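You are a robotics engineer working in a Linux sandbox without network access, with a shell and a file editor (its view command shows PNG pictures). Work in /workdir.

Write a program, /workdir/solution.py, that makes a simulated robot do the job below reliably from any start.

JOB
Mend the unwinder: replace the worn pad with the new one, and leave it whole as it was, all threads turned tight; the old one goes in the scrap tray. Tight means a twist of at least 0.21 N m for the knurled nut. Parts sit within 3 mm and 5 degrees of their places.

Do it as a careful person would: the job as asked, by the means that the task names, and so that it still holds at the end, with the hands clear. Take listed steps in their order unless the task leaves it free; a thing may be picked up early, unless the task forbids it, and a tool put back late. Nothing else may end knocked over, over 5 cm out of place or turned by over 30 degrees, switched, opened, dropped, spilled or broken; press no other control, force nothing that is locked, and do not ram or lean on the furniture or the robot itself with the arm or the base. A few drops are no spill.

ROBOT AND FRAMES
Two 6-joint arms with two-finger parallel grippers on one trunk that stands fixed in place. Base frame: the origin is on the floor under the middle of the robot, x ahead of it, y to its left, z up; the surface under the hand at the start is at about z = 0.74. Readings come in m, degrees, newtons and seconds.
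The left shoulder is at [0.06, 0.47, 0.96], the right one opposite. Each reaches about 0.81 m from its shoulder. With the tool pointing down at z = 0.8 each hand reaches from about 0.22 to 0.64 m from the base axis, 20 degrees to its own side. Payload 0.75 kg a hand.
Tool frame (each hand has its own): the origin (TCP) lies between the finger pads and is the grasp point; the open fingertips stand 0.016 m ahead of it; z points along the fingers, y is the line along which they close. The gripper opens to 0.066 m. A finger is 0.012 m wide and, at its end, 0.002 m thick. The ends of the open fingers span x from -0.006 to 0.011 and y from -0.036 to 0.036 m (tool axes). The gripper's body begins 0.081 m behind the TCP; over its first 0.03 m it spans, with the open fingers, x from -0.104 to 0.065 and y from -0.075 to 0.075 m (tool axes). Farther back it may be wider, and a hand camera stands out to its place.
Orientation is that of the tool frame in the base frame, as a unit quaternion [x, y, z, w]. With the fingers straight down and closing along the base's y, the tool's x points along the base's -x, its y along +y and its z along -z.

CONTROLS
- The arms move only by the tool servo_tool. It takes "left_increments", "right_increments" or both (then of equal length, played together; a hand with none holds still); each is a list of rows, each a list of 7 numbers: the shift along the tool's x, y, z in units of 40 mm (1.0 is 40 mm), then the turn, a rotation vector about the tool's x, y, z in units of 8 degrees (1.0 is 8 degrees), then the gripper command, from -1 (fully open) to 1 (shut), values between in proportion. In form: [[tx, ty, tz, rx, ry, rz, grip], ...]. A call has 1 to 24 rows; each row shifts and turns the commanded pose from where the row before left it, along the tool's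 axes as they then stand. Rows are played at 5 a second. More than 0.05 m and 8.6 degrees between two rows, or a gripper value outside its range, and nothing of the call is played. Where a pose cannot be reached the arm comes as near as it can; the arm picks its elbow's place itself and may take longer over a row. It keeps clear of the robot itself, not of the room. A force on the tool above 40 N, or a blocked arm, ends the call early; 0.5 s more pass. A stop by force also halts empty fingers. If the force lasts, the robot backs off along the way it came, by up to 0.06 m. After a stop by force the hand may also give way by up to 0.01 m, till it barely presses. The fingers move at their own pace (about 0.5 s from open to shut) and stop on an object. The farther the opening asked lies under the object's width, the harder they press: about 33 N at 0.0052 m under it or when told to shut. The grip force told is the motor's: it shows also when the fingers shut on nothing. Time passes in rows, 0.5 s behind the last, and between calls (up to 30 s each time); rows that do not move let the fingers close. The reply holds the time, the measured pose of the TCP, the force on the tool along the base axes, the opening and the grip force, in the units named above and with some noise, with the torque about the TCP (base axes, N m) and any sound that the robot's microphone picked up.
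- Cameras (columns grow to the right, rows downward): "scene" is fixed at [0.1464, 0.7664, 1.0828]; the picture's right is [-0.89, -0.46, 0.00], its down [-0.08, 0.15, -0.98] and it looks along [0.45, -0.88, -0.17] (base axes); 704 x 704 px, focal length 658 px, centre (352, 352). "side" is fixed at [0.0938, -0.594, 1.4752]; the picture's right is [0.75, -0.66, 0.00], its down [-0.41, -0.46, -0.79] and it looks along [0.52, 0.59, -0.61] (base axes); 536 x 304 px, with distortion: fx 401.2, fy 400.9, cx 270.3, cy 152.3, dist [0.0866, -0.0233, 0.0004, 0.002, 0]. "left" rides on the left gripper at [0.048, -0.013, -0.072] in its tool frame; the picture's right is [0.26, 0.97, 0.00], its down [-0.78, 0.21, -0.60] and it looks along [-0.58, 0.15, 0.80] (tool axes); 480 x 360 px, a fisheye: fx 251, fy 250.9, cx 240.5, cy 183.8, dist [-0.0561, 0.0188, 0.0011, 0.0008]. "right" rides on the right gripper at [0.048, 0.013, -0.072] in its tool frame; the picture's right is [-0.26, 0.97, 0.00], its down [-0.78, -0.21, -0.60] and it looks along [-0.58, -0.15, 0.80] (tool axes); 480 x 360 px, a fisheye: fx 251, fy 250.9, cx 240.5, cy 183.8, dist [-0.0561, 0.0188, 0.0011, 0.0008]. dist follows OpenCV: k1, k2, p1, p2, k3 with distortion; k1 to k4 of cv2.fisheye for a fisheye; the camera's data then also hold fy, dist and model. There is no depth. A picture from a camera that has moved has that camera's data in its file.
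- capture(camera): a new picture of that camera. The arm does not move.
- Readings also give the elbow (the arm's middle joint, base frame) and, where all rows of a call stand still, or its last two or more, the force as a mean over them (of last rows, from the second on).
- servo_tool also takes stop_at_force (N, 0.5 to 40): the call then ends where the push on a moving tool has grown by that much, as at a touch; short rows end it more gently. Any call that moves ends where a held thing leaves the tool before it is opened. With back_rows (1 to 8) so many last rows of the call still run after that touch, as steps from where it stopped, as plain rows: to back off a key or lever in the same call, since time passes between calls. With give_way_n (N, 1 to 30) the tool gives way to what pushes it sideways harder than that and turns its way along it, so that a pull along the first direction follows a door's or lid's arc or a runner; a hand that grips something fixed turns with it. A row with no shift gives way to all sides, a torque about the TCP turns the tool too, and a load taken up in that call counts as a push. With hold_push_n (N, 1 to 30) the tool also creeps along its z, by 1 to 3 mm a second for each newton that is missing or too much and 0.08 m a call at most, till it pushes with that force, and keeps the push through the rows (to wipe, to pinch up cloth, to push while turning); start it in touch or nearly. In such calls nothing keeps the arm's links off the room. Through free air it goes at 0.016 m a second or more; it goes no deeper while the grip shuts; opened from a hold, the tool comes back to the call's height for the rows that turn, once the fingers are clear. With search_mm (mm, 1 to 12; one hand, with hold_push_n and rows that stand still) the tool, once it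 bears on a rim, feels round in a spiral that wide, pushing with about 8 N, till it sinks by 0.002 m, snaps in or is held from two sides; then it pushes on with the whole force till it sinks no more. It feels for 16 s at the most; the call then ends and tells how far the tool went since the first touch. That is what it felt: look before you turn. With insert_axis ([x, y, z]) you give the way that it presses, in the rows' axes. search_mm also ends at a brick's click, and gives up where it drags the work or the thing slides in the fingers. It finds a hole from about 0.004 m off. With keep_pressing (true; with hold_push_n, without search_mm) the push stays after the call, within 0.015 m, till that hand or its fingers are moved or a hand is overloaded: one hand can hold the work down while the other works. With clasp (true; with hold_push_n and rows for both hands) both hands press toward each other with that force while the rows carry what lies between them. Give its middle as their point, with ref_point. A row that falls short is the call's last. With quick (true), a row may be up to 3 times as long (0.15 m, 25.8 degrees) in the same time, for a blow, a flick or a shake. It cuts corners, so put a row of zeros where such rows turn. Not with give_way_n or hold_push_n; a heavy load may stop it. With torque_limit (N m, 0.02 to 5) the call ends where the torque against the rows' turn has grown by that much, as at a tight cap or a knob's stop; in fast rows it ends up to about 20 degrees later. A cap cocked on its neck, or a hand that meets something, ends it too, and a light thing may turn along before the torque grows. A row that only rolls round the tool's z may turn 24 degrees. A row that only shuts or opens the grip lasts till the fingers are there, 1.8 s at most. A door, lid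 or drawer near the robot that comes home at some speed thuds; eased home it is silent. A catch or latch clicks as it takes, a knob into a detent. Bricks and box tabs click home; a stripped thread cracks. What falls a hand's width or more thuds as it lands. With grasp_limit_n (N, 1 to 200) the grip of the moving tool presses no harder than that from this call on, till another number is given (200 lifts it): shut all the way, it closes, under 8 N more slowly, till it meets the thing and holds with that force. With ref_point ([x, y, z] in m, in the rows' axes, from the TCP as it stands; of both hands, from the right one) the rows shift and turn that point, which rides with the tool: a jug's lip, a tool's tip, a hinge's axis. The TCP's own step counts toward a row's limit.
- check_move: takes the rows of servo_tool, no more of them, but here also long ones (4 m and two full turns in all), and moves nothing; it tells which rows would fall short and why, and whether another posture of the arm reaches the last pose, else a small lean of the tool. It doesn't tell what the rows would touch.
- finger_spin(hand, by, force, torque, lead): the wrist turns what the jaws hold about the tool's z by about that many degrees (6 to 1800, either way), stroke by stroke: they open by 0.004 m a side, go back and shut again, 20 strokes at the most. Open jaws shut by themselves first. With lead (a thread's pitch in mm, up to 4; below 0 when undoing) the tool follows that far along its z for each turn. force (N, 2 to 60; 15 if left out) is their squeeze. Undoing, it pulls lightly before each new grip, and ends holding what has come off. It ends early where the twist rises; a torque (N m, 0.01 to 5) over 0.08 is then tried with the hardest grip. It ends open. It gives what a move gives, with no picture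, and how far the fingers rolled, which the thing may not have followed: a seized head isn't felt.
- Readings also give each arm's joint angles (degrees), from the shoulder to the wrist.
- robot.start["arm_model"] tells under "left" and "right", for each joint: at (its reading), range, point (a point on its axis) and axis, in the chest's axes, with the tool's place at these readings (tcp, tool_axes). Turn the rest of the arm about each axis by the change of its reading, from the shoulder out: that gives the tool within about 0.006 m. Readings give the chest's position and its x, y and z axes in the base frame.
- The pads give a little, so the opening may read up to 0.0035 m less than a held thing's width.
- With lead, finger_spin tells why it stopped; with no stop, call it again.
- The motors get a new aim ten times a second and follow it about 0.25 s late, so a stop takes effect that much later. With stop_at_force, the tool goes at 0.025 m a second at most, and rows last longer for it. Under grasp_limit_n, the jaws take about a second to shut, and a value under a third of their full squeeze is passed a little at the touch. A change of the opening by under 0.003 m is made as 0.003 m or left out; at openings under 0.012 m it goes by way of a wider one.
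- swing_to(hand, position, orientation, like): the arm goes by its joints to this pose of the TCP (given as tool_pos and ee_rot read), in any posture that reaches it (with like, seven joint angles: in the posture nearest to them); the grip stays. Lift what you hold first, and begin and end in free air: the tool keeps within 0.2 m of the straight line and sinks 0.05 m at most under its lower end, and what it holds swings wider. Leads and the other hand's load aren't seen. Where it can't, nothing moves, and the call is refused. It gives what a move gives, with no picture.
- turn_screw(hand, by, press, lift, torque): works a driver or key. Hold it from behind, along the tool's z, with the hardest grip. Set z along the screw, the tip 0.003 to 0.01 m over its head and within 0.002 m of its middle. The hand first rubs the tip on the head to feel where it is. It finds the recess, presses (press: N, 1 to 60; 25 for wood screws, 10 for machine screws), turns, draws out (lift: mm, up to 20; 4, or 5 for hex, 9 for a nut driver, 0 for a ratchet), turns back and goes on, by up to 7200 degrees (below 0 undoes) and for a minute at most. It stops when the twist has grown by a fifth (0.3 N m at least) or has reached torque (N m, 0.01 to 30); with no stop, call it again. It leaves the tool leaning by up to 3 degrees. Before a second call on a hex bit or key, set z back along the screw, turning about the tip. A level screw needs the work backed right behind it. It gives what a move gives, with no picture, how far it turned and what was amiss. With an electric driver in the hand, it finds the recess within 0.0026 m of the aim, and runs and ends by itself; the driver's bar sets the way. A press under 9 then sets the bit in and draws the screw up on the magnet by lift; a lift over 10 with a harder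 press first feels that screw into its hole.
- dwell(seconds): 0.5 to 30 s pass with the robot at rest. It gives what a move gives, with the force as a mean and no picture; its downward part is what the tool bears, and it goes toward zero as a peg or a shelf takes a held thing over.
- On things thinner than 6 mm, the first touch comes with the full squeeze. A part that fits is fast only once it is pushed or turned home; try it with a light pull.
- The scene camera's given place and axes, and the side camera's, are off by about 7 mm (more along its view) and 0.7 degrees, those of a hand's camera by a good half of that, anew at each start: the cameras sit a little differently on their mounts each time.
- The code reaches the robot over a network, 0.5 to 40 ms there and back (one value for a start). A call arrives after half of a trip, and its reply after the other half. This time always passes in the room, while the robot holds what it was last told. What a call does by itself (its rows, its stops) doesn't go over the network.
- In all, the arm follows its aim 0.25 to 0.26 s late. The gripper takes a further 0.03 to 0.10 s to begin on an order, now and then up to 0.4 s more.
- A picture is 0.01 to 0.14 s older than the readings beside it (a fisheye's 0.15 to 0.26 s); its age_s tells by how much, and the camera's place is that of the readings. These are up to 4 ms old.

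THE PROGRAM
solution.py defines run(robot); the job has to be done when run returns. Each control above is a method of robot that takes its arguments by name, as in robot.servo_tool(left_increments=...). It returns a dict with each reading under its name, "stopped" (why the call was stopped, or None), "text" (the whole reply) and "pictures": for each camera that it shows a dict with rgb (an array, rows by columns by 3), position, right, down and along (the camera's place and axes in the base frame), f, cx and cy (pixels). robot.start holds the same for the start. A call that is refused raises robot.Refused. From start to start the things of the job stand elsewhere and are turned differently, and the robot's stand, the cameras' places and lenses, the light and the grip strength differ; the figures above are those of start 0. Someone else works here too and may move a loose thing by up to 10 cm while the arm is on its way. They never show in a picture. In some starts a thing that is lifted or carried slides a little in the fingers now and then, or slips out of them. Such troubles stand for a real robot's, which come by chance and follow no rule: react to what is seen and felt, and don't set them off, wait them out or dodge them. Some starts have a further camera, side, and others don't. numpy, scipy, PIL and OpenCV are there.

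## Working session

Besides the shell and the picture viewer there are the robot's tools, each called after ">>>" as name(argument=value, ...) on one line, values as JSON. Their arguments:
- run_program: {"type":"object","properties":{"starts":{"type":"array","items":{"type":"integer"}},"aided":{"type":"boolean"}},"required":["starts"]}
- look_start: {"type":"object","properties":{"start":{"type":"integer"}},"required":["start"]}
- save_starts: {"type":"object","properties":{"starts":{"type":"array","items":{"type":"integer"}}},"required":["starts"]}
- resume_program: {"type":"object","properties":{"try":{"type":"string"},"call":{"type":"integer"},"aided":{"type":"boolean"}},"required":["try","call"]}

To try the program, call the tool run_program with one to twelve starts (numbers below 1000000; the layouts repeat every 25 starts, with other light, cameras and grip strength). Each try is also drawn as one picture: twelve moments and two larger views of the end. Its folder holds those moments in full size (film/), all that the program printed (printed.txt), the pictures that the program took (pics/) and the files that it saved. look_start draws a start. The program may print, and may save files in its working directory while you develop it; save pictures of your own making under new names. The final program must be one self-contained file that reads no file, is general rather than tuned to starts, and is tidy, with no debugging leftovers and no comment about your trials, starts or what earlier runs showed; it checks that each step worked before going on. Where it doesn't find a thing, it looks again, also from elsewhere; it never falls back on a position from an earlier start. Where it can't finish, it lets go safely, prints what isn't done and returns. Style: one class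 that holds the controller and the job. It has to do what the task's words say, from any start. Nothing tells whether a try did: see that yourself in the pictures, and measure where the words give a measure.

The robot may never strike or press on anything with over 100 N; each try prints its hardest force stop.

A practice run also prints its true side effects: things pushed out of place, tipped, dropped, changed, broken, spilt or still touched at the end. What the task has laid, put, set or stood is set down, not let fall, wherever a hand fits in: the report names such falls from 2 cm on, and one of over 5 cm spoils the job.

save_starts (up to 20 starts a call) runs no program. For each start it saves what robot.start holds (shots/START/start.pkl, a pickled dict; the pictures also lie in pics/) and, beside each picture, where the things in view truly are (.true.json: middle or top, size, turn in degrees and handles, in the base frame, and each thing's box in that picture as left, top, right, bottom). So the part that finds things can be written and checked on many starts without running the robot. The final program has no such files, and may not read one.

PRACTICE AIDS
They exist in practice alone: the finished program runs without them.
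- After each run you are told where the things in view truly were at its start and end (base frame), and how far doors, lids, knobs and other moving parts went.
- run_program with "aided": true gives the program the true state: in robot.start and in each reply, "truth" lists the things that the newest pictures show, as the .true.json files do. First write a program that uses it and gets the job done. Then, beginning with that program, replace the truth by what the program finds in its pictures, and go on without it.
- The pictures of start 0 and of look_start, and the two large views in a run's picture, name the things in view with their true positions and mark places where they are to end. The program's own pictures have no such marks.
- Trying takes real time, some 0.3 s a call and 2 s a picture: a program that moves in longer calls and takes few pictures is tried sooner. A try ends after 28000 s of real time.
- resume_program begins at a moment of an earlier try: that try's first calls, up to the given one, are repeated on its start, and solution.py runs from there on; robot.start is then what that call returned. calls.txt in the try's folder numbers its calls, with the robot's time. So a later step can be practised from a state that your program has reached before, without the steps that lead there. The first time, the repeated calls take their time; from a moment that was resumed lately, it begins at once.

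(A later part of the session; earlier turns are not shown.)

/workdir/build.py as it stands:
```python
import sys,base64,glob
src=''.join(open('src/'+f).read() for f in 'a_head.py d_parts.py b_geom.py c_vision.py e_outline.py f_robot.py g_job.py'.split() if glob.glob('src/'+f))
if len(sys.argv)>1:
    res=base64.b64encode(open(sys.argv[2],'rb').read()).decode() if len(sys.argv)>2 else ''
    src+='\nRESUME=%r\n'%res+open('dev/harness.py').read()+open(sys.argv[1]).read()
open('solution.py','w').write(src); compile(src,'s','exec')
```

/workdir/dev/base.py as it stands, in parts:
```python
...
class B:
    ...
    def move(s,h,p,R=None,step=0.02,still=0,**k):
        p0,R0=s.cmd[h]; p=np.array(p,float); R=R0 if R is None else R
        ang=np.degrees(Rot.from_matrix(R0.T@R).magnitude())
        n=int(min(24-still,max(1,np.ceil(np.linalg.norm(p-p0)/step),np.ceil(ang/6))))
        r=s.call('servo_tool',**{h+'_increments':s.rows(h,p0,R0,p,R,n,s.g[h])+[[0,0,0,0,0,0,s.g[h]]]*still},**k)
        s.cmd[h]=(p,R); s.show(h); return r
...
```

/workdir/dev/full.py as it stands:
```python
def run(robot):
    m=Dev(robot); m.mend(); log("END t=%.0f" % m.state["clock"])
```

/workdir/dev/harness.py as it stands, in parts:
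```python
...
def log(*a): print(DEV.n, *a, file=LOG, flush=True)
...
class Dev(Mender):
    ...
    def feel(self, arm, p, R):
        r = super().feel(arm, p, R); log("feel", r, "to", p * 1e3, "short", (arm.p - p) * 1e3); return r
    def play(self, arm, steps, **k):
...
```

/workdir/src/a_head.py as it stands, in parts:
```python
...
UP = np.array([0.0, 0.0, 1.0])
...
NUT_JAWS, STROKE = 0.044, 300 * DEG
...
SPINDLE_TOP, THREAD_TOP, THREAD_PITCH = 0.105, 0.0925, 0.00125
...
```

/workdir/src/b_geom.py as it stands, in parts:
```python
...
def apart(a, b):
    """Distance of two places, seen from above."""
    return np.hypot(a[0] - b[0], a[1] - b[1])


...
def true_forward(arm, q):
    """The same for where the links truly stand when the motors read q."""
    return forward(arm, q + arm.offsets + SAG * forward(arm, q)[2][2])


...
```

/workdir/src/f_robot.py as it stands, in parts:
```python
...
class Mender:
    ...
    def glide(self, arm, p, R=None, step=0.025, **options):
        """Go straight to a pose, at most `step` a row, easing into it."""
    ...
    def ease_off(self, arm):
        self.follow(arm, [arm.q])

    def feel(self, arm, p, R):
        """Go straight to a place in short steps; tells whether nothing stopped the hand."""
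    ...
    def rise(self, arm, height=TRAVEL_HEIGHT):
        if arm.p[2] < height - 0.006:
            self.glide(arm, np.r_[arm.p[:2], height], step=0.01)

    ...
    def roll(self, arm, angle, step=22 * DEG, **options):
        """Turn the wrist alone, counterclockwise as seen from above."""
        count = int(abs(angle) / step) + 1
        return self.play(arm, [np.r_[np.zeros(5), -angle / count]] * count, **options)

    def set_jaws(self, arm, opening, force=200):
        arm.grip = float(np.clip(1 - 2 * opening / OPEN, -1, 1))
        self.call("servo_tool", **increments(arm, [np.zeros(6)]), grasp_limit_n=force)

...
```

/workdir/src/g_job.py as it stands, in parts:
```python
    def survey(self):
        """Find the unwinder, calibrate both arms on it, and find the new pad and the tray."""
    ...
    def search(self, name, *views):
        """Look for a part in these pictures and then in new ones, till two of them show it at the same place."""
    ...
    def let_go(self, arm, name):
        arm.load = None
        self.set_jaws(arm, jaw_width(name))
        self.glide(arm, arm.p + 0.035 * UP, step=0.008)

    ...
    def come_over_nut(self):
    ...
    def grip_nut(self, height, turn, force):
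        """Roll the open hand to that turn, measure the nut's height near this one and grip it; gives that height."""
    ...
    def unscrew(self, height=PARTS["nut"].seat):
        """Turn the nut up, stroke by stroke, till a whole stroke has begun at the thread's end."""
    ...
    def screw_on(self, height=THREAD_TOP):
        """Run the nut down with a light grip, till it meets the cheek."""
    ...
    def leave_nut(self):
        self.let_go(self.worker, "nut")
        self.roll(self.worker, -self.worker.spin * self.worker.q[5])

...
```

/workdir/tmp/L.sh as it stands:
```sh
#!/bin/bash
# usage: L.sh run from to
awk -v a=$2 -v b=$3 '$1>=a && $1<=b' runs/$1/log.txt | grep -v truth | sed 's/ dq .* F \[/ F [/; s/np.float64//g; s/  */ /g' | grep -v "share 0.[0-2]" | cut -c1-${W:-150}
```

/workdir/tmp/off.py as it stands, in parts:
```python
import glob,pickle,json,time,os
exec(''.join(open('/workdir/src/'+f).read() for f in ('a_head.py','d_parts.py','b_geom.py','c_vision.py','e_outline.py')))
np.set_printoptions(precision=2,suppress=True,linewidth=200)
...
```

View /workdir/tmp/a.png

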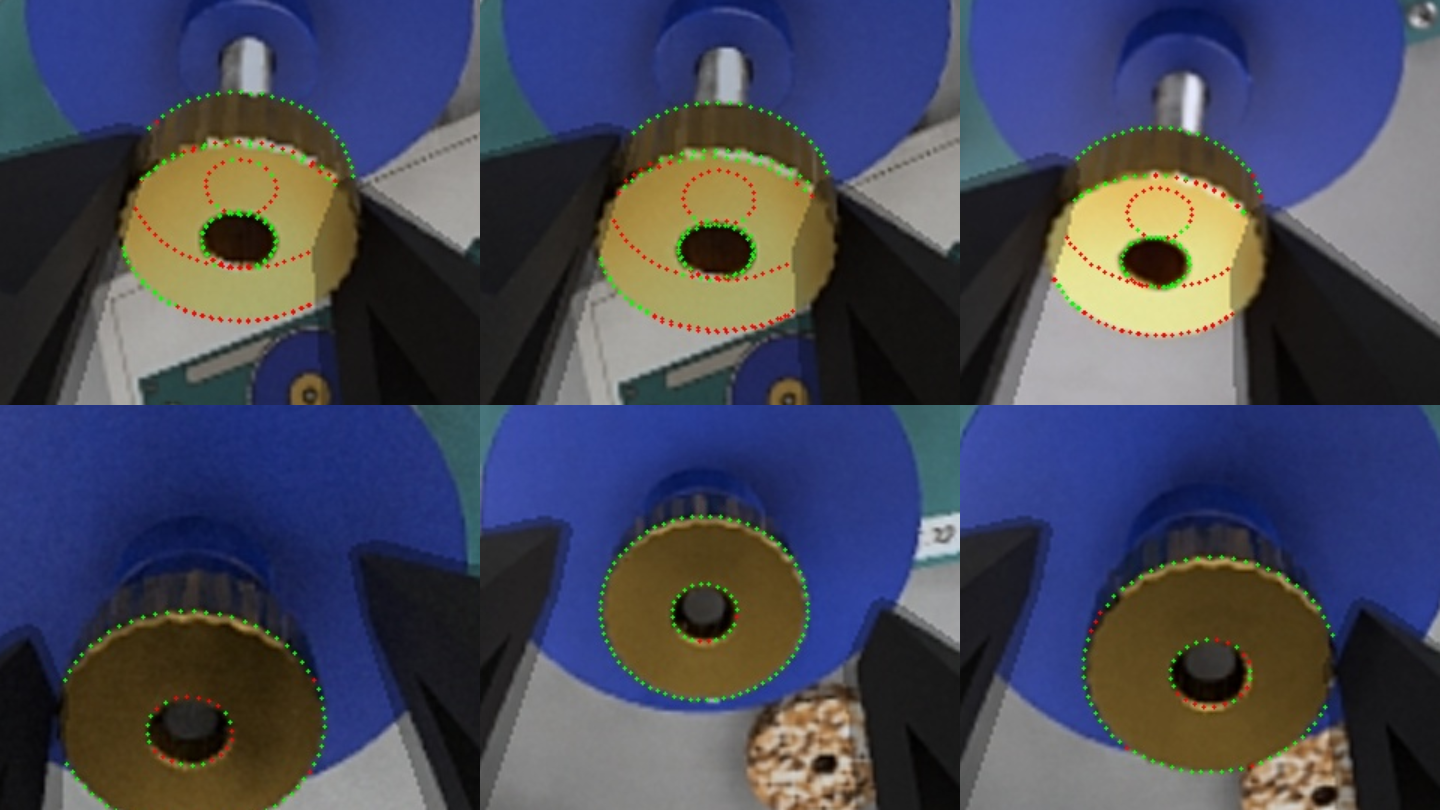

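```bash
cd /workdir; W=170 tmp/L.sh 021_start17 300 312 | grep -v press; W=170 tmp/L.sh 021_start21 286 298| grep -v press; W=170 tmp/L.sh 021_start22 492 511; python3 - <<'E'
import re,glob,numpy as np
for r in sorted(glob.glob('runs/0[12][19]_*')):
    F=[(float(m[2].split(',')[2]),int(m[1])) for m in re.finditer(r'^(\d+) glide.* F \[(.*?)\]',open(r+'/log.txt').read(),re.M)]
    print(r,sorted(F)[-4:],min(F))
E
```

```text
300 fit v300_0.jpg fit_part n 96 share 1.00 p [361.54 7.41 739.85] moved [ 0.96 0.03 -0.15] [ 0.18 -0.05 -0. ]
301 glide r [362.18 8.44 803.37] err [1.44 1.77 1.6 ] [ 0.22 -0.22 -0.23] F [1.9, 2.7, 3.3]
303 << pick_up None
303 >> pick_up right worn pad t=388
303 >> plan_grasp right worn pad [361.54 7.41 739.85] t=388
303 << plan_grasp ((1.0076638651966876), 0.20943951023931956)
304 jaws right p [363.23 9.41 804.09] z [ 6.58 10.13 -56.01] q [58.38 45.76 69.41 0.07 50.8 1.78] F [2.0, 2.7, 3.4] T [-0.18, 0.24, -0.01] op 0.0661 0.0
305 glide r [363.23 9.41 888. ] err [-0.65 -1.78 -2.72] [-0.15 0.11 -0.09] F [1.6, 1.6, -4.9]
306 glide r [362.18 8.44 888. ] err [-0.85 0.13 0.85] [0.17 0.15 0.25] F [-2.6, -4.0, -3.8]
308 >> search worn pad t=394
308 fit v308_0.jpg fit_part n 64 share 0.67 p [459.01 194.29 740.41] moved [1.07 1.68 0.41] [-0.18 -0.05 0. ]
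308 fit v308_0.jpg fit_part n 90 share 0.94 p [463.84 202.94 741.65] moved [-1.3 -1.67 1.65] [ 0.15 -0.08 -0. ]
308 fit v308_0.jpg fit_part n 37 share 0.47 p [427.78 288.4 743.74] moved [1.05 5.79 3.74] [-0.19 -0.12 0. ]
308 fit v308_0.jpg fit_part n 53 share 0.65 p [434.17 302.01 739.43] moved [ 0.23 -3.41 -0.57] [ 0.32 0.07 -0. ]
308 fit v308_0.jpg fit_part n 36 share 0.46 p [645.68 144.33 737.35] moved [-3.06 -0.28 -2.65] [0.02 0.1 0. ]
308 fit v308_0.jpg fit_part n 45 share 0.47 p [450.16 112.57 739.18] moved [ 1.82 0.36 -0.82] [-0.07 -0. -0. ]
308 fit v308_0.jpg fit_part n 51 share 0.53 p [462.75 111.71 740.88] moved [ 4.81 -0.5 0.88] [-0.05 -0.15 0. ]
308 fit v308_0.jpg fit_part n 42 share 0.44 p [520.95 -36.19 739.13] moved [ 0.61 -2. -0.87] [ 0.15 -0.01 -0. ]
308 fit v308_0.jpg fit_part n 30 share 0.42 p [562.61 96.32 740.54] moved [2.67 2.11 0.54] [-0.04 -0.05 0. ]
308 fit v308_0.jpg fit_part n 38 share 0.47 p [487.5 6.8 740.58] moved [0.77 0.18 0.58] [-0.01 0.14 0. ]
309 glide r [361.34 8.57 920. ] err [ 0.36 0.64 -0.58] [-0.13 -0.23 -0.08] F [1.6, 2.2, -5.4]
310 glide r [ 300. -370. 1000.] err [-1.83 0.28 2.53] [ 0.93 -0.59 0.15] F [6.7, 3.3, 1.4]
311 glide l [339.71 40.93 930. ] err [ 0.85 2.4 -8.26] [0.96 0.81 0.32] F [-7.4, 12.1, -2.6]
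287 fit v287_0.jpg fit_part n 95 share 0.99 p [352.16 14.06 739.81] moved [ 1.04 0.23 -0.19] [ 0.19 -0.04 -0. ]
288 glide r [352.78 15.1 803.33] err [0.76 1.87 1.15] [ 0.21 -0.1 -0.14] F [0.5, 1.8, 3.0]
290 << pick_up None
290 >> pick_up right worn pad t=359
290 >> plan_grasp right worn pad [352.16 14.06 739.81] t=359
290 << plan_grasp ((1.0277706961490967), 0.20943951023931956)
291 jaws right p [353.54 16.97 804.48] z [ 6.28 10.39 -56. ] q [57.18 46.13 68.98 1.82 56.15 2.14] F [1.3, 1.6, 3.6] T [-0.18, 0.2, -0.02] op 0.0659 0.1
292 glide r [353.54 16.97 888. ] err [-1.64 -1.11 -2.91] [-0.21 0.43 -0.11] F [1.1, 0.8, -6.4]
293 glide r [352.78 15.1 888. ] err [ 0.75 -1.44 0.41] [-0.37 -0.1 0.26] F [6.2, 9.3, -3.1]
295 >> search worn pad t=365
295 fit v295_0.jpg fit_part n 64 share 0.94 p [289.12 16.67 739.11] moved [-1.03 -1.39 -0.89] [0.17 0.18 0. ]
296 glide r [353.53 13.66 920. ] err [ 0.38 0.76 -0.06] [ 0.21 -0.15 -0.02] F [0.8, 1.9, -5.4]
297 glide r [ 300. -370. 1000.] err [-1.87 0.24 2.05] [ 1.22 -0.99 0.16] F [7.4, 3.0, 0.7]
298 glide l [330.57 47.74 930. ] err [ 0.45 0.45 -5.86] [ 0.67 0.82 -0.18] F [-6.8, 9.8, -1.1]
492 glide l [595.11 78.29 888. ] err [ 0.51 -1.3 0.42] [-2.28 -2.66 0.27] F [18.1, -13.7, -2.2]
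492 >> set_down left [595.11 78.29 762.64] t=585
493 glide l [595.11 78.29 807.64] err [-1.63 2.32 0.33] [ 0.5 0.05 -0.09] F [-6.5, 4.6, 1.5]
494 glide l [595.11 78.29 792.64] err [ 0.81 -2.43 2.24] [-0.45 0.03 -0.06] F [0.3, 0.0, 2.3]
494 settle True calls 1 err [ 0.81 -2.43 2.24] [-0.45 0.03 -0.06]
495 press p [595.36 77.93 786.76] moved [-0.56 2.06 -8.12] lag [-0.44 1.71 -1.8 ] F [4.5, -2.9, 2.6]
496 press p [594.96 78.12 782.85] moved [-0.39 0.19 -3.91] lag [-0.72 1.56 0.62] F [0.4, 0.0, 2.2]
497 press p [596.3 78.27 778.53] moved [ 1.34 0.15 -4.32] lag [0.73 1.37 2.61] F [5.0, -3.8, 1.6]
498 press p [594.27 79.12 772.09] moved [-2.03 0.84 -6.45] lag [-1.19 1.86 2.49] F [3.6, -4.0, 2.9]
499 press p [594.12 78.96 771.35] moved [-0.14 -0.16 -0.73] lag [-1.22 1.36 8.07] F [-3.1, 2.6, 3.0]
500 feel False to [595.11 78.29 750.64] short [-4.92 3.84 14.25]
501 jaws left p [590. 82.72 764.99] z [ 13.67 -10.49 -54.64] q [37.35 69.39 31.83 -2.6 62.41 2.56] F [21.2, -16.4, -5.3] T [0.08, 0.23, 0.04] op 0.0659 0.0
502 glide l [590. 82.72 799.99] err [-0.05 0.11 5.36] [-0.19 -0.22 -0.14] F [0.1, -0.4, -6.0]
502 << set_down True
504 fit v504_0.jpg fit_part n 61 share 0.64 p [597.27 79.27 739.96] moved [ 1.87 -0.36 -0.04] [0.12 0.46 0. ]
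504 fit v504_0.jpg fit_part n 46 share 0.48 p [574.67 89.83 741.84] moved [-1.53 0.61 1.84] [ 0.04 -0.19 -0. ]
504 fit v504_0.jpg fit_part n 33 share 0.34 p [591.52 102.2 740.9 ] moved [-1.48 0.98 0.9 ] [-0.03 -0.06 -0. ]
504 fit v504_0.jpg fit_part n 37 share 0.39 p [615.78 77.73 740.45] moved [-0.02 0.51 0.45] [ 0.03 0.09 -0. ]
504 fit v504_0.jpg fit_part n 36 share 0.38 p [621.52 74.24 743.66] moved [-2.68 1.81 3.66] [0.12 0.01 0. ]
504 fit v504_0.jpg fit_part n 38 share 0.40 p [570.71 77.62 743.51] moved [-1.89 0.4 3.51] [-0.05 0.03 -0. ]
504 fit v504_0.jpg fit_part n 30 share 0.31 p [604.64 96.45 742. ] moved [-1.56 0.03 2. ] [ 0.09 0.1 -0. ]
504 fit v504_0.jpg fit_part n 63 share 0.66 p [597.41 79.2 739.72] moved [ 0.01 2.37 -0.28] [0.09 0.36 0. ]
504 >> search worn pad t=598
504 fit v504_0.jpg fit_part n 61 share 0.64 p [597.27 79.27 739.96] moved [ 1.87 -0.36 -0.04] [0.12 0.46 0. ]
504 fit v504_0.jpg fit_part n 41 share 0.43 p [615.9 130.05 736.41] moved [ 1.3 1.23 -3.59] [ 0.02 -0.08 0. ]
504 fit v504_0.jpg fit_part n 46 share 0.48 p [574.67 89.83 741.84] moved [-1.53 0.61 1.84] [ 0.04 -0.19 -0. ]
504 fit v504_0.jpg fit_part n 32 share 0.33 p [622.12 74.31 743.16] moved [-3.28 1.88 3.16] [0.01 0.04 0. ]
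504 fit v504_0.jpg fit_part n 33 share 0.34 p [591.52 102.2 740.9 ] moved [-1.48 0.98 0.9 ] [-0.03 -0.06 -0. ]
504 fit v504_0.jpg fit_part n 37 share 0.39 p [615.78 77.73 740.45] moved [-0.02 0.51 0.45] [ 0.03 0.09 -0. ]
504 fit v504_0.jpg fit_part n 38 share 0.40 p [570.71 77.62 743.51] moved [-1.89 0.4 3.51] [-0.05 0.03 -0. ]
504 fit v504_0.jpg fit_part n 36 share 0.38 p [662.39 62.5 739.51] moved [-0.21 -0.32 -0.49] [ 0.01 0.15 -0. ]
504 fit v504_0.jpg fit_part n 30 share 0.31 p [604.64 96.45 742. ] moved [-1.56 0.03 2. ] [ 0.09 0.1 -0. ]
504 fit v504_0.jpg fit_part n 63 share 0.66 p [597.41 79.2 739.72] moved [ 0.01 2.37 -0.28] [0.09 0.36 0. ]
505 glide l [589.95 82.82 868. ] err [ 1.14 -0.12 2.14] [-0.35 -0.52 0.05] F [12.4, -10.0, -3.9]
506 glide l [503.88 145.24 930. ] err [1.44 1.97 2.49] [-0.38 -0.6 0.53] F [15.8, -11.6, 0.4]
508 fit v508_0.jpg fit_part n 94 share 0.98 p [591.52 79.42 743.94] moved [-1.47 1. 3.94] [0.08 0.06 0. ]
509 glide l [516.55 163.3 930. ] err [-0.96 -2. -0.44] [ 0.02 0.51 -0.49] F [-15.5, 11.0, -3.6]
511 fit v511_0.jpg fit_part n 74 share 1.00 p [591.69 79.34 743.11] moved [-1.31 -0.28 3.11] [ 0.05 -0.1 -0. ]
511 << search None
511 << scrap True
511 << move None
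511 CHECKPOINT move ('worn pad',)
511 >> move new pad left g t=605
511 >> pick_up left new pad t=605
511 >> plan_grasp left new pad [295.15 260.28 740. ] t=605
511 << plan_grasp ((-0.46649854787200956), 0.20943951023931956)
runs/011_start8 [(3.6, 532), (3.8, 635), (4.1, 477), (4.2, 419)] (-6.5, 431)
runs/019_start0 [(3.8, 531), (3.9, 534), (4.1, 290), (4.1, 484)] (-7.1, 253)
runs/019_start1 [(4.0, 226), (4.0, 396), (4.1, 244), (4.4, 182)] (-7.4, 408)
runs/019_start10 [(4.2, 294), (4.2, 468), (4.2, 482), (4.2, 545)] (-7.6, 185)
runs/019_start3 [(3.8, 591), (4.2, 603), (4.3, 312), (4.4, 5)] (-7.3, 254)
runs/019_start4 [(3.7, 559), (3.9, 438), (4.0, 435), (4.4, 259)] (-6.8, 449)
runs/019_start5 [(4.0, 196), (4.0, 436), (4.3, 193), (4.6, 165)] (-7.2, 395)
runs/019_start7 [(4.1, 36), (4.1, 174), (4.1, 212), (4.5, 422)] (-7.4, 514)
runs/019_start9 [(4.1, 426), (4.2, 36), (4.2, 470), (4.3, 342)] (-7.5, 434)
runs/021_start11 [(4.3, 294), (4.5, 36), (4.5, 228), (4.5, 276)] (-7.4, 396)
runs/021_start12 [(4.1, 312), (4.1, 361), (4.2, 36), (4.4, 522)] (-7.5, 378)
runs/021_start13 [(3.8, 238), (3.9, 207), (4.1, 285), (4.1, 444)] (-7.3, 577)
runs/021_start14 [(3.9, 454), (4.0, 266), (4.3, 192), (4.5, 417)] (-7.4, 462)
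runs/021_start15 [(3.9, 5), (3.9, 170), (4.0, 294), (4.2, 222)] (-6.7, 149)
runs/021_start16 [(3.8, 311), (3.9, 371), (4.0, 136), (4.1, 314)] (-7.6, 552)
runs/021_start17 [(3.8, 459), (3.9, 322), (3.9, 371), (4.1, 406)] (-7.9, 418)
runs/021_start20 [(3.3, 43), (3.8, 106), (3.8, 109), (4.2, 36)] (-5.8, 119)
runs/021_start21 [(4.0, 343), (4.1, 36), (4.3, 470), (4.4, 188)] (-6.8, 194)
runs/021_start22 [(4.8, 257), (4.9, 2), (4.9, 519), (5.1, 192)] (-7.6, 828)
runs/021_start8 [(4.2, 117), (4.3, 120), (4.4, 182), (4.5, 338)] (-7.5, 441)
runs/021_start9 [(4.6, 376), (5.1, 339), (19.0, 334), (23.2, 335)] (-7.5, 447)
```

```bash
cd /workdir; W=190 tmp/L.sh 021_start11 305 325;  W=190 tmp/L.sh 021_start15 305 319
```

```text
305 glide r [278.47 -45.67 888. ] err [-1.99 -2.05 -2.69] [-0.39 0.25 -0.05] F [-0.1, -0.5, -6.3]
305 << pick_up None
305 >> scrap right t=376
306 glide r [ 551.42 -263.65 888. ] err [-3.07 3.35 -3.2 ] [ 0.19 0.41 -0.14] F [-11.7, -5.2, -0.6]
306 >> check_load right t=379
308 fit v308_0.jpg fit_part n 74 share 0.93 p [ 546.82 -261.01 866.11] moved [ 0.09 -0.17 -0.12] [-0.16 -0.11 -0. ]
308 fit v308_0.jpg fit_part n 57 share 0.70 p [ 546.53 -261.06 864.88] moved [-0.19 -0.22 2.65] [-0.71 4.56 0.02]
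308 fit v308_0.jpg fit_part n 29 share 0.35 p [ 548.11 -261.04 857.12] moved [ 1.39 -0.2 -1.11] [ 0.18 -2.5 -0.01]
308 << check_load True
310 >> find_tray [ 549.93 -264.26 740.38] t=381
310 fit v310_0.jpg spot_tray n 49 share 1.00 p [ 546.97 -258.44 738.05] moved [ 0.04 -0.18 -1.95] [-0.03 -0.07 0.3 ]
310 << find_tray None
311 glide r [ 548.4 -257.69 888. ] err [-0.87 -0.24 -1.2 ] [-0.07 0.39 0.17] F [2.4, 1.2, -5.1]
311 >> set_down right [ 548.4 -257.69 761.72] t=382
312 glide r [ 548.4 -257.69 806.72] err [3.18 1.22 2.39] [ 0.28 -0.38 -0.02] F [2.7, 0.8, 3.2]
313 glide r [ 548.4 -257.69 791.72] err [ 0.38 -0.84 0.86] [-0. -0.24 -0. ] F [2.5, 0.8, 3.3]
313 settle True calls 1 err [ 0.38 -0.84 0.86] [-0. -0.24 -0. ]
314 press p [ 546.67 -257.73 786.93] moved [-2.1 0.8 -5.65] lag [-2.05 0.7 -0.3 ] F [-9.6, -3.6, 2.9]
315 press p [ 548.22 -258.68 782.41] moved [ 1.55 -0.95 -4.52] lag [-0.45 -0.36 0.54] F [-6.2, -2.8, 3.1]
316 press p [ 549.16 -257.91 777.69] moved [ 0.94 0.77 -4.72] lag [0.53 0.31 1.18] F [-3.4, -1.9, 3.3]
317 press p [ 550.06 -257.52 773.67] moved [ 0.9 0.39 -4.02] lag [1.48 0.59 2.52] F [-0.4, -0.6, 3.1]
318 press p [ 548.69 -257.18 766.47] moved [-1.38 0.35 -7.19] lag [0.15 0.83 0.68] F [-5.9, -3.7, 2.4]
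319 press p [ 547.89 -257.66 761.77] moved [-0.8 -0.48 -4.7 ] lag [-0.6 0.24 1.34] F [-2.3, -1.6, 4.1]
320 press p [ 550.24 -256.66 761.67] moved [ 2.36 1. -0.1 ] lag [1.8 1.13 6.59] F [-10.1, -4.8, 11.4]
321 feel False to [ 548.4 -257.69 749.72] short [ 2.03 1.23 12.12]
322 jaws right p [ 549.58 -254.98 761.84] z [ 11.42 5.21 -55.9 ] q [23.92 44.26 81.82 -0.21 39.62 -2.31] F [3.2, 0.3, -1.1] T [-0.11, -0.24, 0.05] op 0.0661 0.0
323 glide r [ 549.58 -254.98 796.84] err [-2.38 -0.35 -2.5 ] [-0.15 0.83 -0.08] F [-0.4, -0.1, -6.5]
323 << set_down True
325 fit v325_0.jpg fit_part n 94 share 0.98 p [ 551.1 -262.44 743.11] moved [-2.28 0.4 3.11] [-0.33 -0.07 0. ]
325 << scrap True
325 << move None
325 CHECKPOINT move ('worn pad',)
325 >> move new pad left g t=396
325 >> pick_up left new pad t=396
325 >> plan_grasp left new pad [403.01 332.75 740. ] t=396
305 glide r [ 575.74 -215.83 888. ] err [-0.08 0.91 0.28] [ 0.07 -0.37 0.14] F [-13.0, -5.9, -0.8]
305 >> set_down right [ 575.74 -215.83 762.29] t=372
306 glide r [ 575.74 -215.83 807.29] err [2.2 0.53 2.52] [ 0.02 -0.14 0.24] F [2.2, 2.2, 3.4]
307 glide r [ 575.74 -215.83 792.29] err [-0.43 -0.53 -0.18] [ 0. 0.09 -0.12] F [2.9, 0.9, 3.4]
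307 settle True calls 1 err [-0.43 -0.53 -0.18] [ 0. 0.09 -0.12]
308 press p [ 575.37 -217.36 787.01] moved [ 0.06 -1.01 -5.11] lag [ 0. -1.08 0.87] F [1.5, 0.1, 2.9]
309 press p [ 575.06 -215.75 781.64] moved [-0.32 1.62 -5.37] lag [-0.38 0.46 1.48] F [1.1, 1.5, 2.4]
310 press p [ 574.29 -215.7 774.02] moved [-0.77 0.04 -7.62] lag [-1.21 0.43 -0.17] F [-1.4, -1.0, 2.7]
311 press p [ 575.59 -215.76 769.62] moved [ 1.3 -0.06 -4.4 ] lag [0.03 0.29 1.41] F [2.4, 1.2, 3.2]
312 press p [ 576.48 -215.63 764.17] moved [ 0.89 0.14 -5.45] lag [0.86 0.35 1.93] F [0.1, 0.0, 3.3]
313 press p [ 576.74 -215.43 760.89] moved [ 0.26 0.2 -3.28] lag [1.06 0.48 4.62] F [-11.0, -5.4, 8.6]
314 press p [ 579.29 -213.98 760.59] moved [ 2.55 1.45 -0.3 ] lag [ 3.55 1.85 10.3 ] F [-11.5, -6.8, 14.1]
315 feel False to [ 575.74 -215.83 750.29] short [ 4.3 2.14 10.41]
316 jaws right p [ 580.46 -214.48 760.99] z [ 11.68 5.6 -55.81] q [25.53 51.73 66.71 0.32 47.91 2.19] F [4.0, 1.1, -1.0] T [0.02, -0.09, 0.04] op 0.0661 0.1
317 glide r [ 580.46 -214.48 795.99] err [-2.37 0.07 -2.41] [-0.19 0.59 -0.14] F [1.8, -0.2, -5.8]
317 << set_down True
319 fit v319_0.jpg fit_part n 94 share 0.98 p [ 578.44 -213.78 741.63] moved [-0.21 0.03 1.63] [-0.23 -0.18 -0. ]
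319 << scrap True
319 << move None
319 CHECKPOINT move ('worn pad',)
319 >> move new pad left g t=386
319 >> pick_up left new pad t=386
319 >> plan_grasp left new pad [532.02 247.96 740. ] t=386
```

```bash
cd /workdir; python3 - <<'E'
import re,glob,numpy as np
A=[]
for r in sorted(glob.glob('runs/0[12][19]_*')):
    P=[]; ctx=''
    for l in open(r+'/log.txt'):
        m=re.search(r'(>>|<<) (close_on|set_down|find_entry)',l)
        if m: ctx=m[1]+m[2]
        m=re.match(r'(\d+) +press p \[(.*?)\] moved \[(.*?)\] lag \[(.*?)\] F \[(.*?)\]',l)
        if m: P.append((int(m[1]),float(m[3].split()[2]),float(m[5].split(',')[2]),ctx))
    for a,b in zip(P,P[1:]):
        if b[0]==a[0]+1 and b[1]<-2.5: A.append((a[2],a[3],r[-11:],a[0]))
for c in set(a[1] for a in A):
    B=sorted(a for a in A if a[1]==c); print(c,len(B),np.percentile([b[0] for b in B],[1,50,90,99]),B[-6:])
E
```

```text
>>find_entry 184 [-1.451  1.95   3.4    4.751] [(4.3, '>>find_entry', '021_start22', 706), (4.5, '>>find_entry', '/019_start1', 371), (4.6, '>>find_entry', '/019_start7', 352), (4.7, '>>find_entry', '021_start13', 369), (5.0, '>>find_entry', '021_start13', 368), (5.1, '>>find_entry', '/019_start4', 458)]
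<<close_on 24 [0.43  2.7   3.47  4.031] [(3.2, '<<close_on', '/011_start8', 459), (3.3, '<<close_on', '/011_start8', 450), (3.4, '<<close_on', '/011_start8', 508), (3.5, '<<close_on', '/011_start8', 456), (3.8, '<<close_on', '/011_start8', 454), (4.1, '<<close_on', '/011_start8', 453)]
>>close_on 542 [0.923 3.3   4.1   4.6  ] [(4.6, '>>close_on', '021_start22', 156), (4.6, '>>close_on', '021_start22', 333), (4.8, '>>close_on', '021_start17', 365), (5.0, '>>close_on', '/019_start5', 437), (5.2, '>>close_on', '021_start22', 246), (5.2, '>>close_on', '021_start22', 370)]
>>set_down 638 [0.937 3.    3.7   4.3  ] [(4.3, '>>set_down', '/019_start7', 313), (4.3, '>>set_down', '021_start11', 182), (4.4, '>>set_down', '/019_start9', 217), (4.4, '>>set_down', '/021_start8', 201), (4.4, '>>set_down', '021_start12', 260), (4.7, '>>set_down', '019_start10', 179)]
<<find_entry 490 [-2.8    3.2    4.4   10.588] [(10.5, '<<find_entry', '021_start15', 403), (11.3, '<<find_entry', '/021_start9', 553), (11.3, '<<find_entry', '021_start21', 414), (12.3, '<<find_entry', '021_start14', 477), (12.4, '<<find_entry', '021_start16', 525), (12.9, '<<find_entry', '/021_start9', 420)]
```

```bash
cd /workdir; cat > tmp/ed.py <<'E'
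def sub(f,a,b):
    f='/workdir/src/'+{'a':'a_head','b':'b_geom','c':'c_vision','d':'d_parts','e':'e_outline','f':'f_robot','g':'g_job'}[f]+'.py'
    s=open(f).read(); assert s.count(a)==1,(f,a,s.count(a)); open(f,'w').write(s.replace(a,b))
E
mkdir -p bak; cp -r src bak/src_021; PYTHONPATH=tmp python3 - <<'E'
from ed import sub
sub('a','"brass": (-52, 6, 0.06)','"brass": (-57, 11, 0.06)')
sub('e','"nut": np.median(light) > 0.35','"nut": np.median(light) > 0.2')
sub('f','''    def feel(self, arm, p, R):
        """Go straight to a place in short steps; tells whether nothing stopped the hand."""''','''    def feel(self, arm, p, R, push=TOUCH):
        """Go straight to a place in short steps; tells whether nothing held the hand back with that push."""''')
sub('f','''            if lags[-1] - min(lags) > 0.8 * step:''','''            if lags[-1] - min(lags + [0]) > 0.4 * step and -arm.force @ way > push:''')
sub('f','''            arm.p, arm.R, _ = true_forward(arm, arm.q)
''','''            arm.p, arm.R, _ = true_forward(arm, arm.q)
            arm.force = np.array(self.state[arm.hand + "_force"])
''')
sub('f','''        for _ in range(12):
            if np.linalg.norm(p - arm.p) > 0.005''','''        for _ in range(12):
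            if arm.force[2] > 1.4 * TOUCH:
                self.ease_off(arm)
                return False
            if np.linalg.norm(p - arm.p) > 0.005''')
sub('a','OPEN = 0.066\n','TOUCH = 8.0                                  # N; an upward force that friction alone does not explain\nOPEN = 0.066\n')
sub('g','''self.feel(arm, np.r_[arm.p[:2], p[2] - 0.007], R)''','''self.feel(arm, np.r_[arm.p[:2], p[2] - 0.007], R, 1.4 * TOUCH)''')
sub('g','''            if name != "nut" or self.feel(arm, arm.p + 0.012 * UP, R):
                self.rise(arm)
            else:
                self.let_go(arm, name)
                self.stack.append(name)
                self.unscrew(THREAD_TOP - THREAD_PITCH)
''','''            if name != "nut" or self.comes_off(arm):
                self.rise(arm)
            else:
                self.let_go(arm, name)
                self.stack.append(name)
                self.screw_on(strokes=1)
                self.unscrew(THREAD_TOP - THREAD_PITCH)

    def comes_off(self, arm):
        """Try with a light pull whether the part in the hand is free."""
        start = arm.p
        self.feel(arm, start + 0.012 * UP, arm.R, 1.5 * TOUCH)
        return arm.p[2] > start[2] + 0.004
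''')
sub('g','''np.linalg.norm(p - fit.p) < 0.006 else None''','''np.linalg.norm(p - fit.p) < 0.009 else None''')
sub('g','''        self.set_jaws(arm, NUT_JAWS)
        self.roll(arm, arm.spin''','''        self.set_jaws(arm, NUT_JAWS)
        if apart(arm.p, self.spindle) > 0.007:
            self.leave_nut()
            self.come_over_nut()
        self.roll(arm, arm.spin''')
sub('g','''        for _ in range(10):
            height = self.grip_nut(height, -STROKE / 2, 200)
            self.roll(self.worker, STROKE)
            if height > THREAD_TOP - THREAD_PITCH / 2:''','''        for stroke_number in range(12):
            height = self.grip_nut(height, -STROKE / 2, 200)
            self.roll(self.worker, STROKE)
            if stroke_number > 1 and height > THREAD_TOP - THREAD_PITCH / 2:''')
sub('g','''    def screw_on(self, height=THREAD_TOP):''','''    def screw_on(self, height=THREAD_TOP, strokes=12):''')
sub('g','''        for stroke_number in range(12):
            height = self.grip_nut(height, STROKE / 2,''','''        for stroke_number in range(strokes):
            height = self.grip_nut(height, STROKE / 2,''')
sub('g','''            height -= THREAD_PITCH * STROKE / (2 * np.pi)
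''','''            height -= THREAD_PITCH * STROKE / (2 * np.pi)
        else:
            self.leave_nut()
''')
E
cat > dev/e14.py <<'E'
def run(robot):
    m=Dev(robot); m.survey(); m.unscrew(); w=m.worker
    orig=m.comes_off; st=dict(n=0)
    def co(arm):
        r=orig(arm); st['n']+=1; log('comes_off',r)
        return r and st['n']>1
    m.comes_off=co
    m.move('nut',w,m.park); m.move('nut',w,m.slip_on)
    m.move('nut',w,m.park); log('END')
E
python3 build.py dev/e14.py
```

```text
(no output)
```

>>> run_program(starts=[22,8])

```text
start 22: the program crashed; ended at 195 s after 140 calls; force stops 0; side effects: reel nut is still touched; picture: runs/022_start22/film.png
truly, at the start (base frame, m): new pad middle [0.287, 0.262, 0.745], turned 73.0 degrees; reel plate middle [0.368, 0.343, 0.794], turned -53.0 degrees; bonding tape reel middle [0.368, 0.343, 0.797], turned -53.0 degrees; reel cheek middle [0.368, 0.343, 0.816], turned -53.0 degrees; knurled nut middle [0.368, 0.343, 0.832], turned -53.0 degrees; worn pad middle [0.368, 0.343, 0.777], turned -53.0 degrees; scrap tray top [0.594, 0.074, 0.743], turned -53.0 degrees; leaflet middle [0.492, 0.5, 0.873], turned -63.0 degrees; scrap tray middle [0.594, 0.074, 0.751], turned -53.0 degrees
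truly, at the end (base frame, m): new pad middle [0.287, 0.262, 0.745], turned 73.0 degrees; reel plate middle [0.368, 0.343, 0.794], turned -53.0 degrees; bonding tape reel middle [0.368, 0.343, 0.797], turned -53.0 degrees; reel cheek middle [0.368, 0.343, 0.816], turned -53.0 degrees; knurled nut middle [0.368, 0.343, 0.84], turned -67.0 degrees; worn pad middle [0.368, 0.343, 0.777], turned -53.0 degrees; scrap tray top [0.594, 0.074, 0.743], turned -53.0 degrees; leaflet middle [0.492, 0.5, 0.873], turned -63.0 degrees; scrap tray middle [0.594, 0.074, 0.751], turned -53.0 degrees
Traceback (most recent call last):
  File "solution.py", line 1367, in run
    m.move('nut',w,m.park); m.move('nut',w,m.slip_on)
    ~~~~~~^^^^^^^^^^^^^^^^
  File "solution.py", line 1354, in g
    r = f(self, *a, **k); log("<<", name, r * 1e3 if isinstance(r, np.ndarray) else r)
  File "solution.py", line 1144, in move
    self.pull_off(name)
    ~~~~~~~~~~~~~^^^^^^
  File "solution.py", line 1354, in g
    r = f(self, *a, **k); log("<<", name, r * 1e3 if isinstance(r, np.ndarray) else r)
  File "solution.py", line 979, in pull_off
    if name != "nut" or self.comes_off(arm):
                        ~~~~~~~~~~~~~~^^^^^
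  File "solution.py", line 1364, in co
    r=orig(arm); st['n']+=1; log('comes_off',r)
  File "solution.py", line 990, in comes_off
    self.feel(arm, start + 0.012 * UP, arm.R, 1.5 * TOUCH)
    ~~~~~~~~~^^^^^^^^^^^^^^^^^^^^^^^^^^^^^^^^^^^^^^^^^^^^^
TypeError: Dev.feel() takes 4 positional arguments but 5 were given

start 8: the program crashed; ended at 177 s after 131 calls; force stops 0; side effects: reel nut is still touched; picture: runs/022_start8/film.png
truly, at the start (base frame, m): new pad middle [0.39, 0.127, 0.745], turned 53.0 degrees; reel plate middle [0.483, 0.104, 0.794], turned -82.0 degrees; bonding tape reel middle [0.483, 0.104, 0.797], turned -82.0 degrees; reel cheek middle [0.483, 0.104, 0.816], turned -82.0 degrees; knurled nut middle [0.483, 0.104, 0.832], turned -82.0 degrees; scrap tray top [0.551, -0.24, 0.743], turned -82.0 degrees; scrap tray middle [0.551, -0.24, 0.751], turned -82.0 degrees
truly, at the end (base frame, m): new pad middle [0.39, 0.127, 0.745], turned 53.0 degrees; reel plate middle [0.483, 0.104, 0.794], turned -82.0 degrees; bonding tape reel middle [0.483, 0.104, 0.797], turned -82.0 degrees; reel cheek middle [0.483, 0.104, 0.816], turned -82.0 degrees; knurled nut middle [0.483, 0.104, 0.84], turned 90.0 degrees; scrap tray top [0.551, -0.24, 0.743], turned -82.0 degrees; leaflet middle [0.713, 0.162, 0.873], turned -91.0 degrees; scrap tray middle [0.551, -0.24, 0.751], turned -82.0 degrees
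Traceback (most recent call last):
  File "solution.py", line 1367, in run
    m.move('nut',w,m.park); m.move('nut',w,m.slip_on)
    ~~~~~~^^^^^^^^^^^^^^^^
  File "solution.py", line 1354, in g
    r = f(self, *a, **k); log("<<", name, r * 1e3 if isinstance(r, np.ndarray) else r)
  File "solution.py", line 1144, in move
    self.pull_off(name)
    ~~~~~~~~~~~~~^^^^^^
  File "solution.py", line 1354, in g
    r = f(self, *a, **k); log("<<", name, r * 1e3 if isinstance(r, np.ndarray) else r)
  File "solution.py", line 979, in pull_off
    if name != "nut" or self.comes_off(arm):
                        ~~~~~~~~~~~~~~^^^^^
  File "solution.py", line 1364, in co
    r=orig(arm); st['n']+=1; log('comes_off',r)
  File "solution.py", line 990, in comes_off
    self.feel(arm, start + 0.012 * UP, arm.R, 1.5 * TOUCH)
    ~~~~~~~~~^^^^^^^^^^^^^^^^^^^^^^^^^^^^^^^^^^^^^^^^^^^^^
TypeError: Dev.feel() takes 4 positional arguments but 5 were given
```

```bash
cd /workdir; sed -i 's/    def feel(self, arm, p, R):/    def feel(self, arm, p, R, *a):/; s/r = super().feel(arm, p, R);/r = super().feel(arm, p, R, *a);/' dev/harness.py; python3 build.py dev/e14.py; python3 -m pyflakes solution.py 2>&1 | head
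```

```text
python3.13: No module named pyflakes
```

>>> run_program(starts=[22,8])

```text
start 22: the program crashed; ended at 231 s after 175 calls; force stops 0; side effects: none; picture: runs/023_start22/film.png
truly, at the start (base frame, m): new pad middle [0.287, 0.262, 0.745], turned 73.0 degrees; reel plate middle [0.368, 0.343, 0.794], turned -53.0 degrees; bonding tape reel middle [0.368, 0.343, 0.797], turned -53.0 degrees; reel cheek middle [0.368, 0.343, 0.816], turned -53.0 degrees; knurled nut middle [0.368, 0.343, 0.832], turned -53.0 degrees; worn pad middle [0.368, 0.343, 0.777], turned -53.0 degrees; scrap tray top [0.594, 0.074, 0.743], turned -53.0 degrees; leaflet middle [0.492, 0.5, 0.873], turned -63.0 degrees; scrap tray middle [0.594, 0.074, 0.751], turned -53.0 degrees
truly, at the end (base frame, m): new pad middle [0.287, 0.262, 0.745], turned 73.0 degrees; reel plate middle [0.368, 0.343, 0.794], turned -53.0 degrees; bonding tape reel middle [0.368, 0.343, 0.797], turned -53.0 degrees; reel cheek middle [0.368, 0.343, 0.816], turned -53.0 degrees; knurled nut middle [0.368, 0.343, 0.839], turned -9.0 degrees; worn pad middle [0.368, 0.343, 0.777], turned -53.0 degrees; scrap tray top [0.594, 0.074, 0.743], turned -53.0 degrees; leaflet middle [0.492, 0.5, 0.873], turned -63.0 degrees; scrap tray middle [0.594, 0.074, 0.751], turned -53.0 degrees
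Traceback (most recent call last):
  File "solution.py", line 1367, in run
    m.move('nut',w,m.park); m.move('nut',w,m.slip_on)
    ~~~~~~^^^^^^^^^^^^^^^^
  File "solution.py", line 1354, in g
    r = f(self, *a, **k); log("<<", name, r * 1e3 if isinstance(r, np.ndarray) else r)
  File "solution.py", line 1144, in move
    self.pull_off(name)
    ~~~~~~~~~~~~~^^^^^^
  File "solution.py", line 1354, in g
    r = f(self, *a, **k); log("<<", name, r * 1e3 if isinstance(r, np.ndarray) else r)
  File "solution.py", line 984, in pull_off
    self.screw_on(strokes=1)
    ~~~~~~~~~~~~~^^^^^^^^^^^
  File "solution.py", line 1355, in g
    if name in ("move", "survey", "unscrew", "screw_on"): self.checkpoint(name + " " + str(a[:1]))
                                                          ~~~~~~~~~~~~~~~^^^^^^^^^^^^^^^^^^^^^^^^^
  File "solution.py", line 1309, in checkpoint
    pickle.dump(d, open("cp%03d.pkl" % DEV.n, "wb")); log("CHECKPOINT", name)
    ~~~~~~~~~~~^^^^^^^^^^^^^^^^^^^^^^^^^^^^^^^^^^^^^
AttributeError: Can't get local object 'run.<locals>.co'

start 8: the program crashed; ended at 197 s after 153 calls; force stops 0; side effects: none; picture: runs/023_start8/film.png
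truly, at the start (base frame, m): new pad middle [0.39, 0.127, 0.745], turned 53.0 degrees; reel plate middle [0.483, 0.104, 0.794], turned -82.0 degrees; bonding tape reel middle [0.483, 0.104, 0.797], turned -82.0 degrees; reel cheek middle [0.483, 0.104, 0.816], turned -82.0 degrees; knurled nut middle [0.483, 0.104, 0.832], turned -82.0 degrees; scrap tray top [0.551, -0.24, 0.743], turned -82.0 degrees; scrap tray middle [0.551, -0.24, 0.751], turned -82.0 degrees
truly, at the end (base frame, m): new pad middle [0.39, 0.127, 0.745], turned 53.0 degrees; reel plate middle [0.483, 0.104, 0.794], turned -82.0 degrees; bonding tape reel middle [0.483, 0.104, 0.797], turned -82.0 degrees; reel cheek middle [0.483, 0.104, 0.816], turned -82.0 degrees; knurled nut middle [0.483, 0.104, 0.839], turned -146.0 degrees; scrap tray top [0.551, -0.24, 0.743], turned -82.0 degrees; leaflet middle [0.713, 0.162, 0.873], turned -91.0 degrees; scrap tray middle [0.551, -0.24, 0.751], turned -82.0 degrees
Traceback (most recent call last):
  File "solution.py", line 1367, in run
    m.move('nut',w,m.park); m.move('nut',w,m.slip_on)
    ~~~~~~^^^^^^^^^^^^^^^^
  File "solution.py", line 1354, in g
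    r = f(self, *a, **k); log("<<", name, r * 1e3 if isinstance(r, np.ndarray) else r)
  File "solution.py", line 1144, in move
    self.pull_off(name)
    ~~~~~~~~~~~~~^^^^^^
  File "solution.py", line 1354, in g
    r = f(self, *a, **k); log("<<", name, r * 1e3 if isinstance(r, np.ndarray) else r)
  File "solution.py", line 984, in pull_off
    self.screw_on(strokes=1)
    ~~~~~~~~~~~~~^^^^^^^^^^^
  File "solution.py", line 1355, in g
    if name in ("move", "survey", "unscrew", "screw_on"): self.checkpoint(name + " " + str(a[:1]))
                                                          ~~~~~~~~~~~~~~~^^^^^^^^^^^^^^^^^^^^^^^^^
  File "solution.py", line 1309, in checkpoint
    pickle.dump(d, open("cp%03d.pkl" % DEV.n, "wb")); log("CHECKPOINT", name)
    ~~~~~~~~~~~^^^^^^^^^^^^^^^^^^^^^^^^^^^^^^^^^^^^^
AttributeError: Can't get local object 'run.<locals>.co'
```

```bash
cd /workdir; sed -i '/self.checkpoint(name/d' dev/harness.py; python3 build.py dev/e14.py; rm -f runs/*/cp*.pkl
```

```text
(no output)
```

>>> run_program(starts=[22,8])

```text
start 22: the program ran to its end; ended at 460 s after 356 calls; force stops 0; side effects: none; picture: runs/024_start22/film.png
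truly, at the start (base frame, m): new pad middle [0.287, 0.262, 0.745], turned 73.0 degrees; reel plate middle [0.368, 0.343, 0.794], turned -53.0 degrees; bonding tape reel middle [0.368, 0.343, 0.797], turned -53.0 degrees; reel cheek middle [0.368, 0.343, 0.816], turned -53.0 degrees; knurled nut middle [0.368, 0.343, 0.832], turned -53.0 degrees; worn pad middle [0.368, 0.343, 0.777], turned -53.0 degrees; scrap tray top [0.594, 0.074, 0.743], turned -53.0 degrees; leaflet middle [0.492, 0.5, 0.873], turned -63.0 degrees; scrap tray middle [0.594, 0.074, 0.751], turned -53.0 degrees
truly, at the end (base frame, m): new pad middle [0.287, 0.262, 0.745], turned 73.0 degrees; reel plate middle [0.368, 0.343, 0.794], turned -53.0 degrees; bonding tape reel middle [0.368, 0.343, 0.797], turned -53.0 degrees; reel cheek middle [0.368, 0.343, 0.816], turned -53.0 degrees; knurled nut middle [0.338, 0.178, 0.747], turned 28.0 degrees; worn pad middle [0.368, 0.343, 0.777], turned -53.0 degrees; scrap tray top [0.594, 0.074, 0.743], turned -53.0 degrees; scrap tray middle [0.594, 0.074, 0.751], turned -53.0 degrees; leaflet middle [0.492, 0.5, 0.873], turned -63.0 degrees

start 8: the program ran to its end; ended at 424 s after 344 calls; force stops 0; side effects: none; picture: runs/024_start8/film.png
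truly, at the start (base frame, m): new pad middle [0.39, 0.127, 0.745], turned 53.0 degrees; reel plate middle [0.483, 0.104, 0.794], turned -82.0 degrees; bonding tape reel middle [0.483, 0.104, 0.797], turned -82.0 degrees; reel cheek middle [0.483, 0.104, 0.816], turned -82.0 degrees; knurled nut middle [0.483, 0.104, 0.832], turned -82.0 degrees; scrap tray top [0.551, -0.24, 0.743], turned -82.0 degrees; scrap tray middle [0.551, -0.24, 0.751], turned -82.0 degrees
truly, at the end (base frame, m): new pad middle [0.39, 0.127, 0.745], turned 53.0 degrees; reel plate middle [0.483, 0.104, 0.794], turned -82.0 degrees; bonding tape reel middle [0.483, 0.104, 0.797], turned -82.0 degrees; reel cheek middle [0.483, 0.104, 0.816], turned -82.0 degrees; knurled nut middle [0.434, 0.225, 0.747], turned 41.0 degrees; scrap tray top [0.551, -0.24, 0.743], turned -82.0 degrees; leaflet middle [0.713, 0.162, 0.873], turned -91.0 degrees; scrap tray middle [0.551, -0.24, 0.751], turned -82.0 degrees
```

```bash
cd /workdir; for s in 22 8; do W=200 tmp/L.sh 024_start$s 125 400 | grep -E "<< height|servo_tool|comes_off|screw|>> (move|park)|<< (check|slip)" | cut -c1-150 | tr '\n' ';'; echo; echo; done
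```

```text
135 comes_off True;137 >> screw_on t=189;146 << height_on_spindle 0.09178923569220787;155 << screw_on None;155 >> unscrew 0.09125 t=211;164 << height_on_spindle 0.09027741383087806;172 << height_on_spindle 0.0912271278554021;179 << height_on_spindle 0.09152552321929608;185 << height_on_spindle 0.09077138778742422;194 << height_on_spindle 0.091016002322714;200 << height_on_spindle 0.09101525240769504;206 << height_on_spindle 0.09124091661234157;212 << height_on_spindle 0.090691610983339;219 << height_on_spindle 0.09182848416284473;225 << height_on_spindle 0.09161167357038336;231 << height_on_spindle 0.09067851877523703;237 << height_on_spindle 0.09089038094193924;243 << unscrew None;261 comes_off True;262 >> park left t=364;265 << check_load True;280 >> move nut left g t=383;301 << check_load True;320 << height_on_spindle 0.0935951878781609;320 << slip_on True;320 >> move nut left g t=426;336 comes_off True;337 >> park left t=442;340 << check_load True;

134 << height_on_spindle 0.09182127406221485;140 << height_on_spindle 0.09192717299493636;146 << unscrew None;146 >> move nut left g t=198;163 comes_off True;165 >> screw_on t=217;174 << height_on_spindle 0.09215619662961283;190 << screw_on None;190 >> unscrew 0.09125 t=245;200 << height_on_spindle 0.0905199635287699;207 << height_on_spindle 0.09181676100850633;216 << height_on_spindle 0.09176275398847156;223 << height_on_spindle 0.0916620844986008;230 << height_on_spindle 0.09185712323493411;239 << height_on_spindle 0.09247344157913417;245 << unscrew None;257 comes_off True;258 >> park left t=335;261 << check_load True;278 >> move nut left g t=356;297 << check_load True;312 << height_on_spindle 0.09405341135850043;312 << slip_on True;312 >> move nut left g t=392;324 comes_off True;325 >> park left t=405;328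 << check_load True;
```

```bash
cd /workdir; python3 build.py dev/full.py
```

```text
(no output)
```

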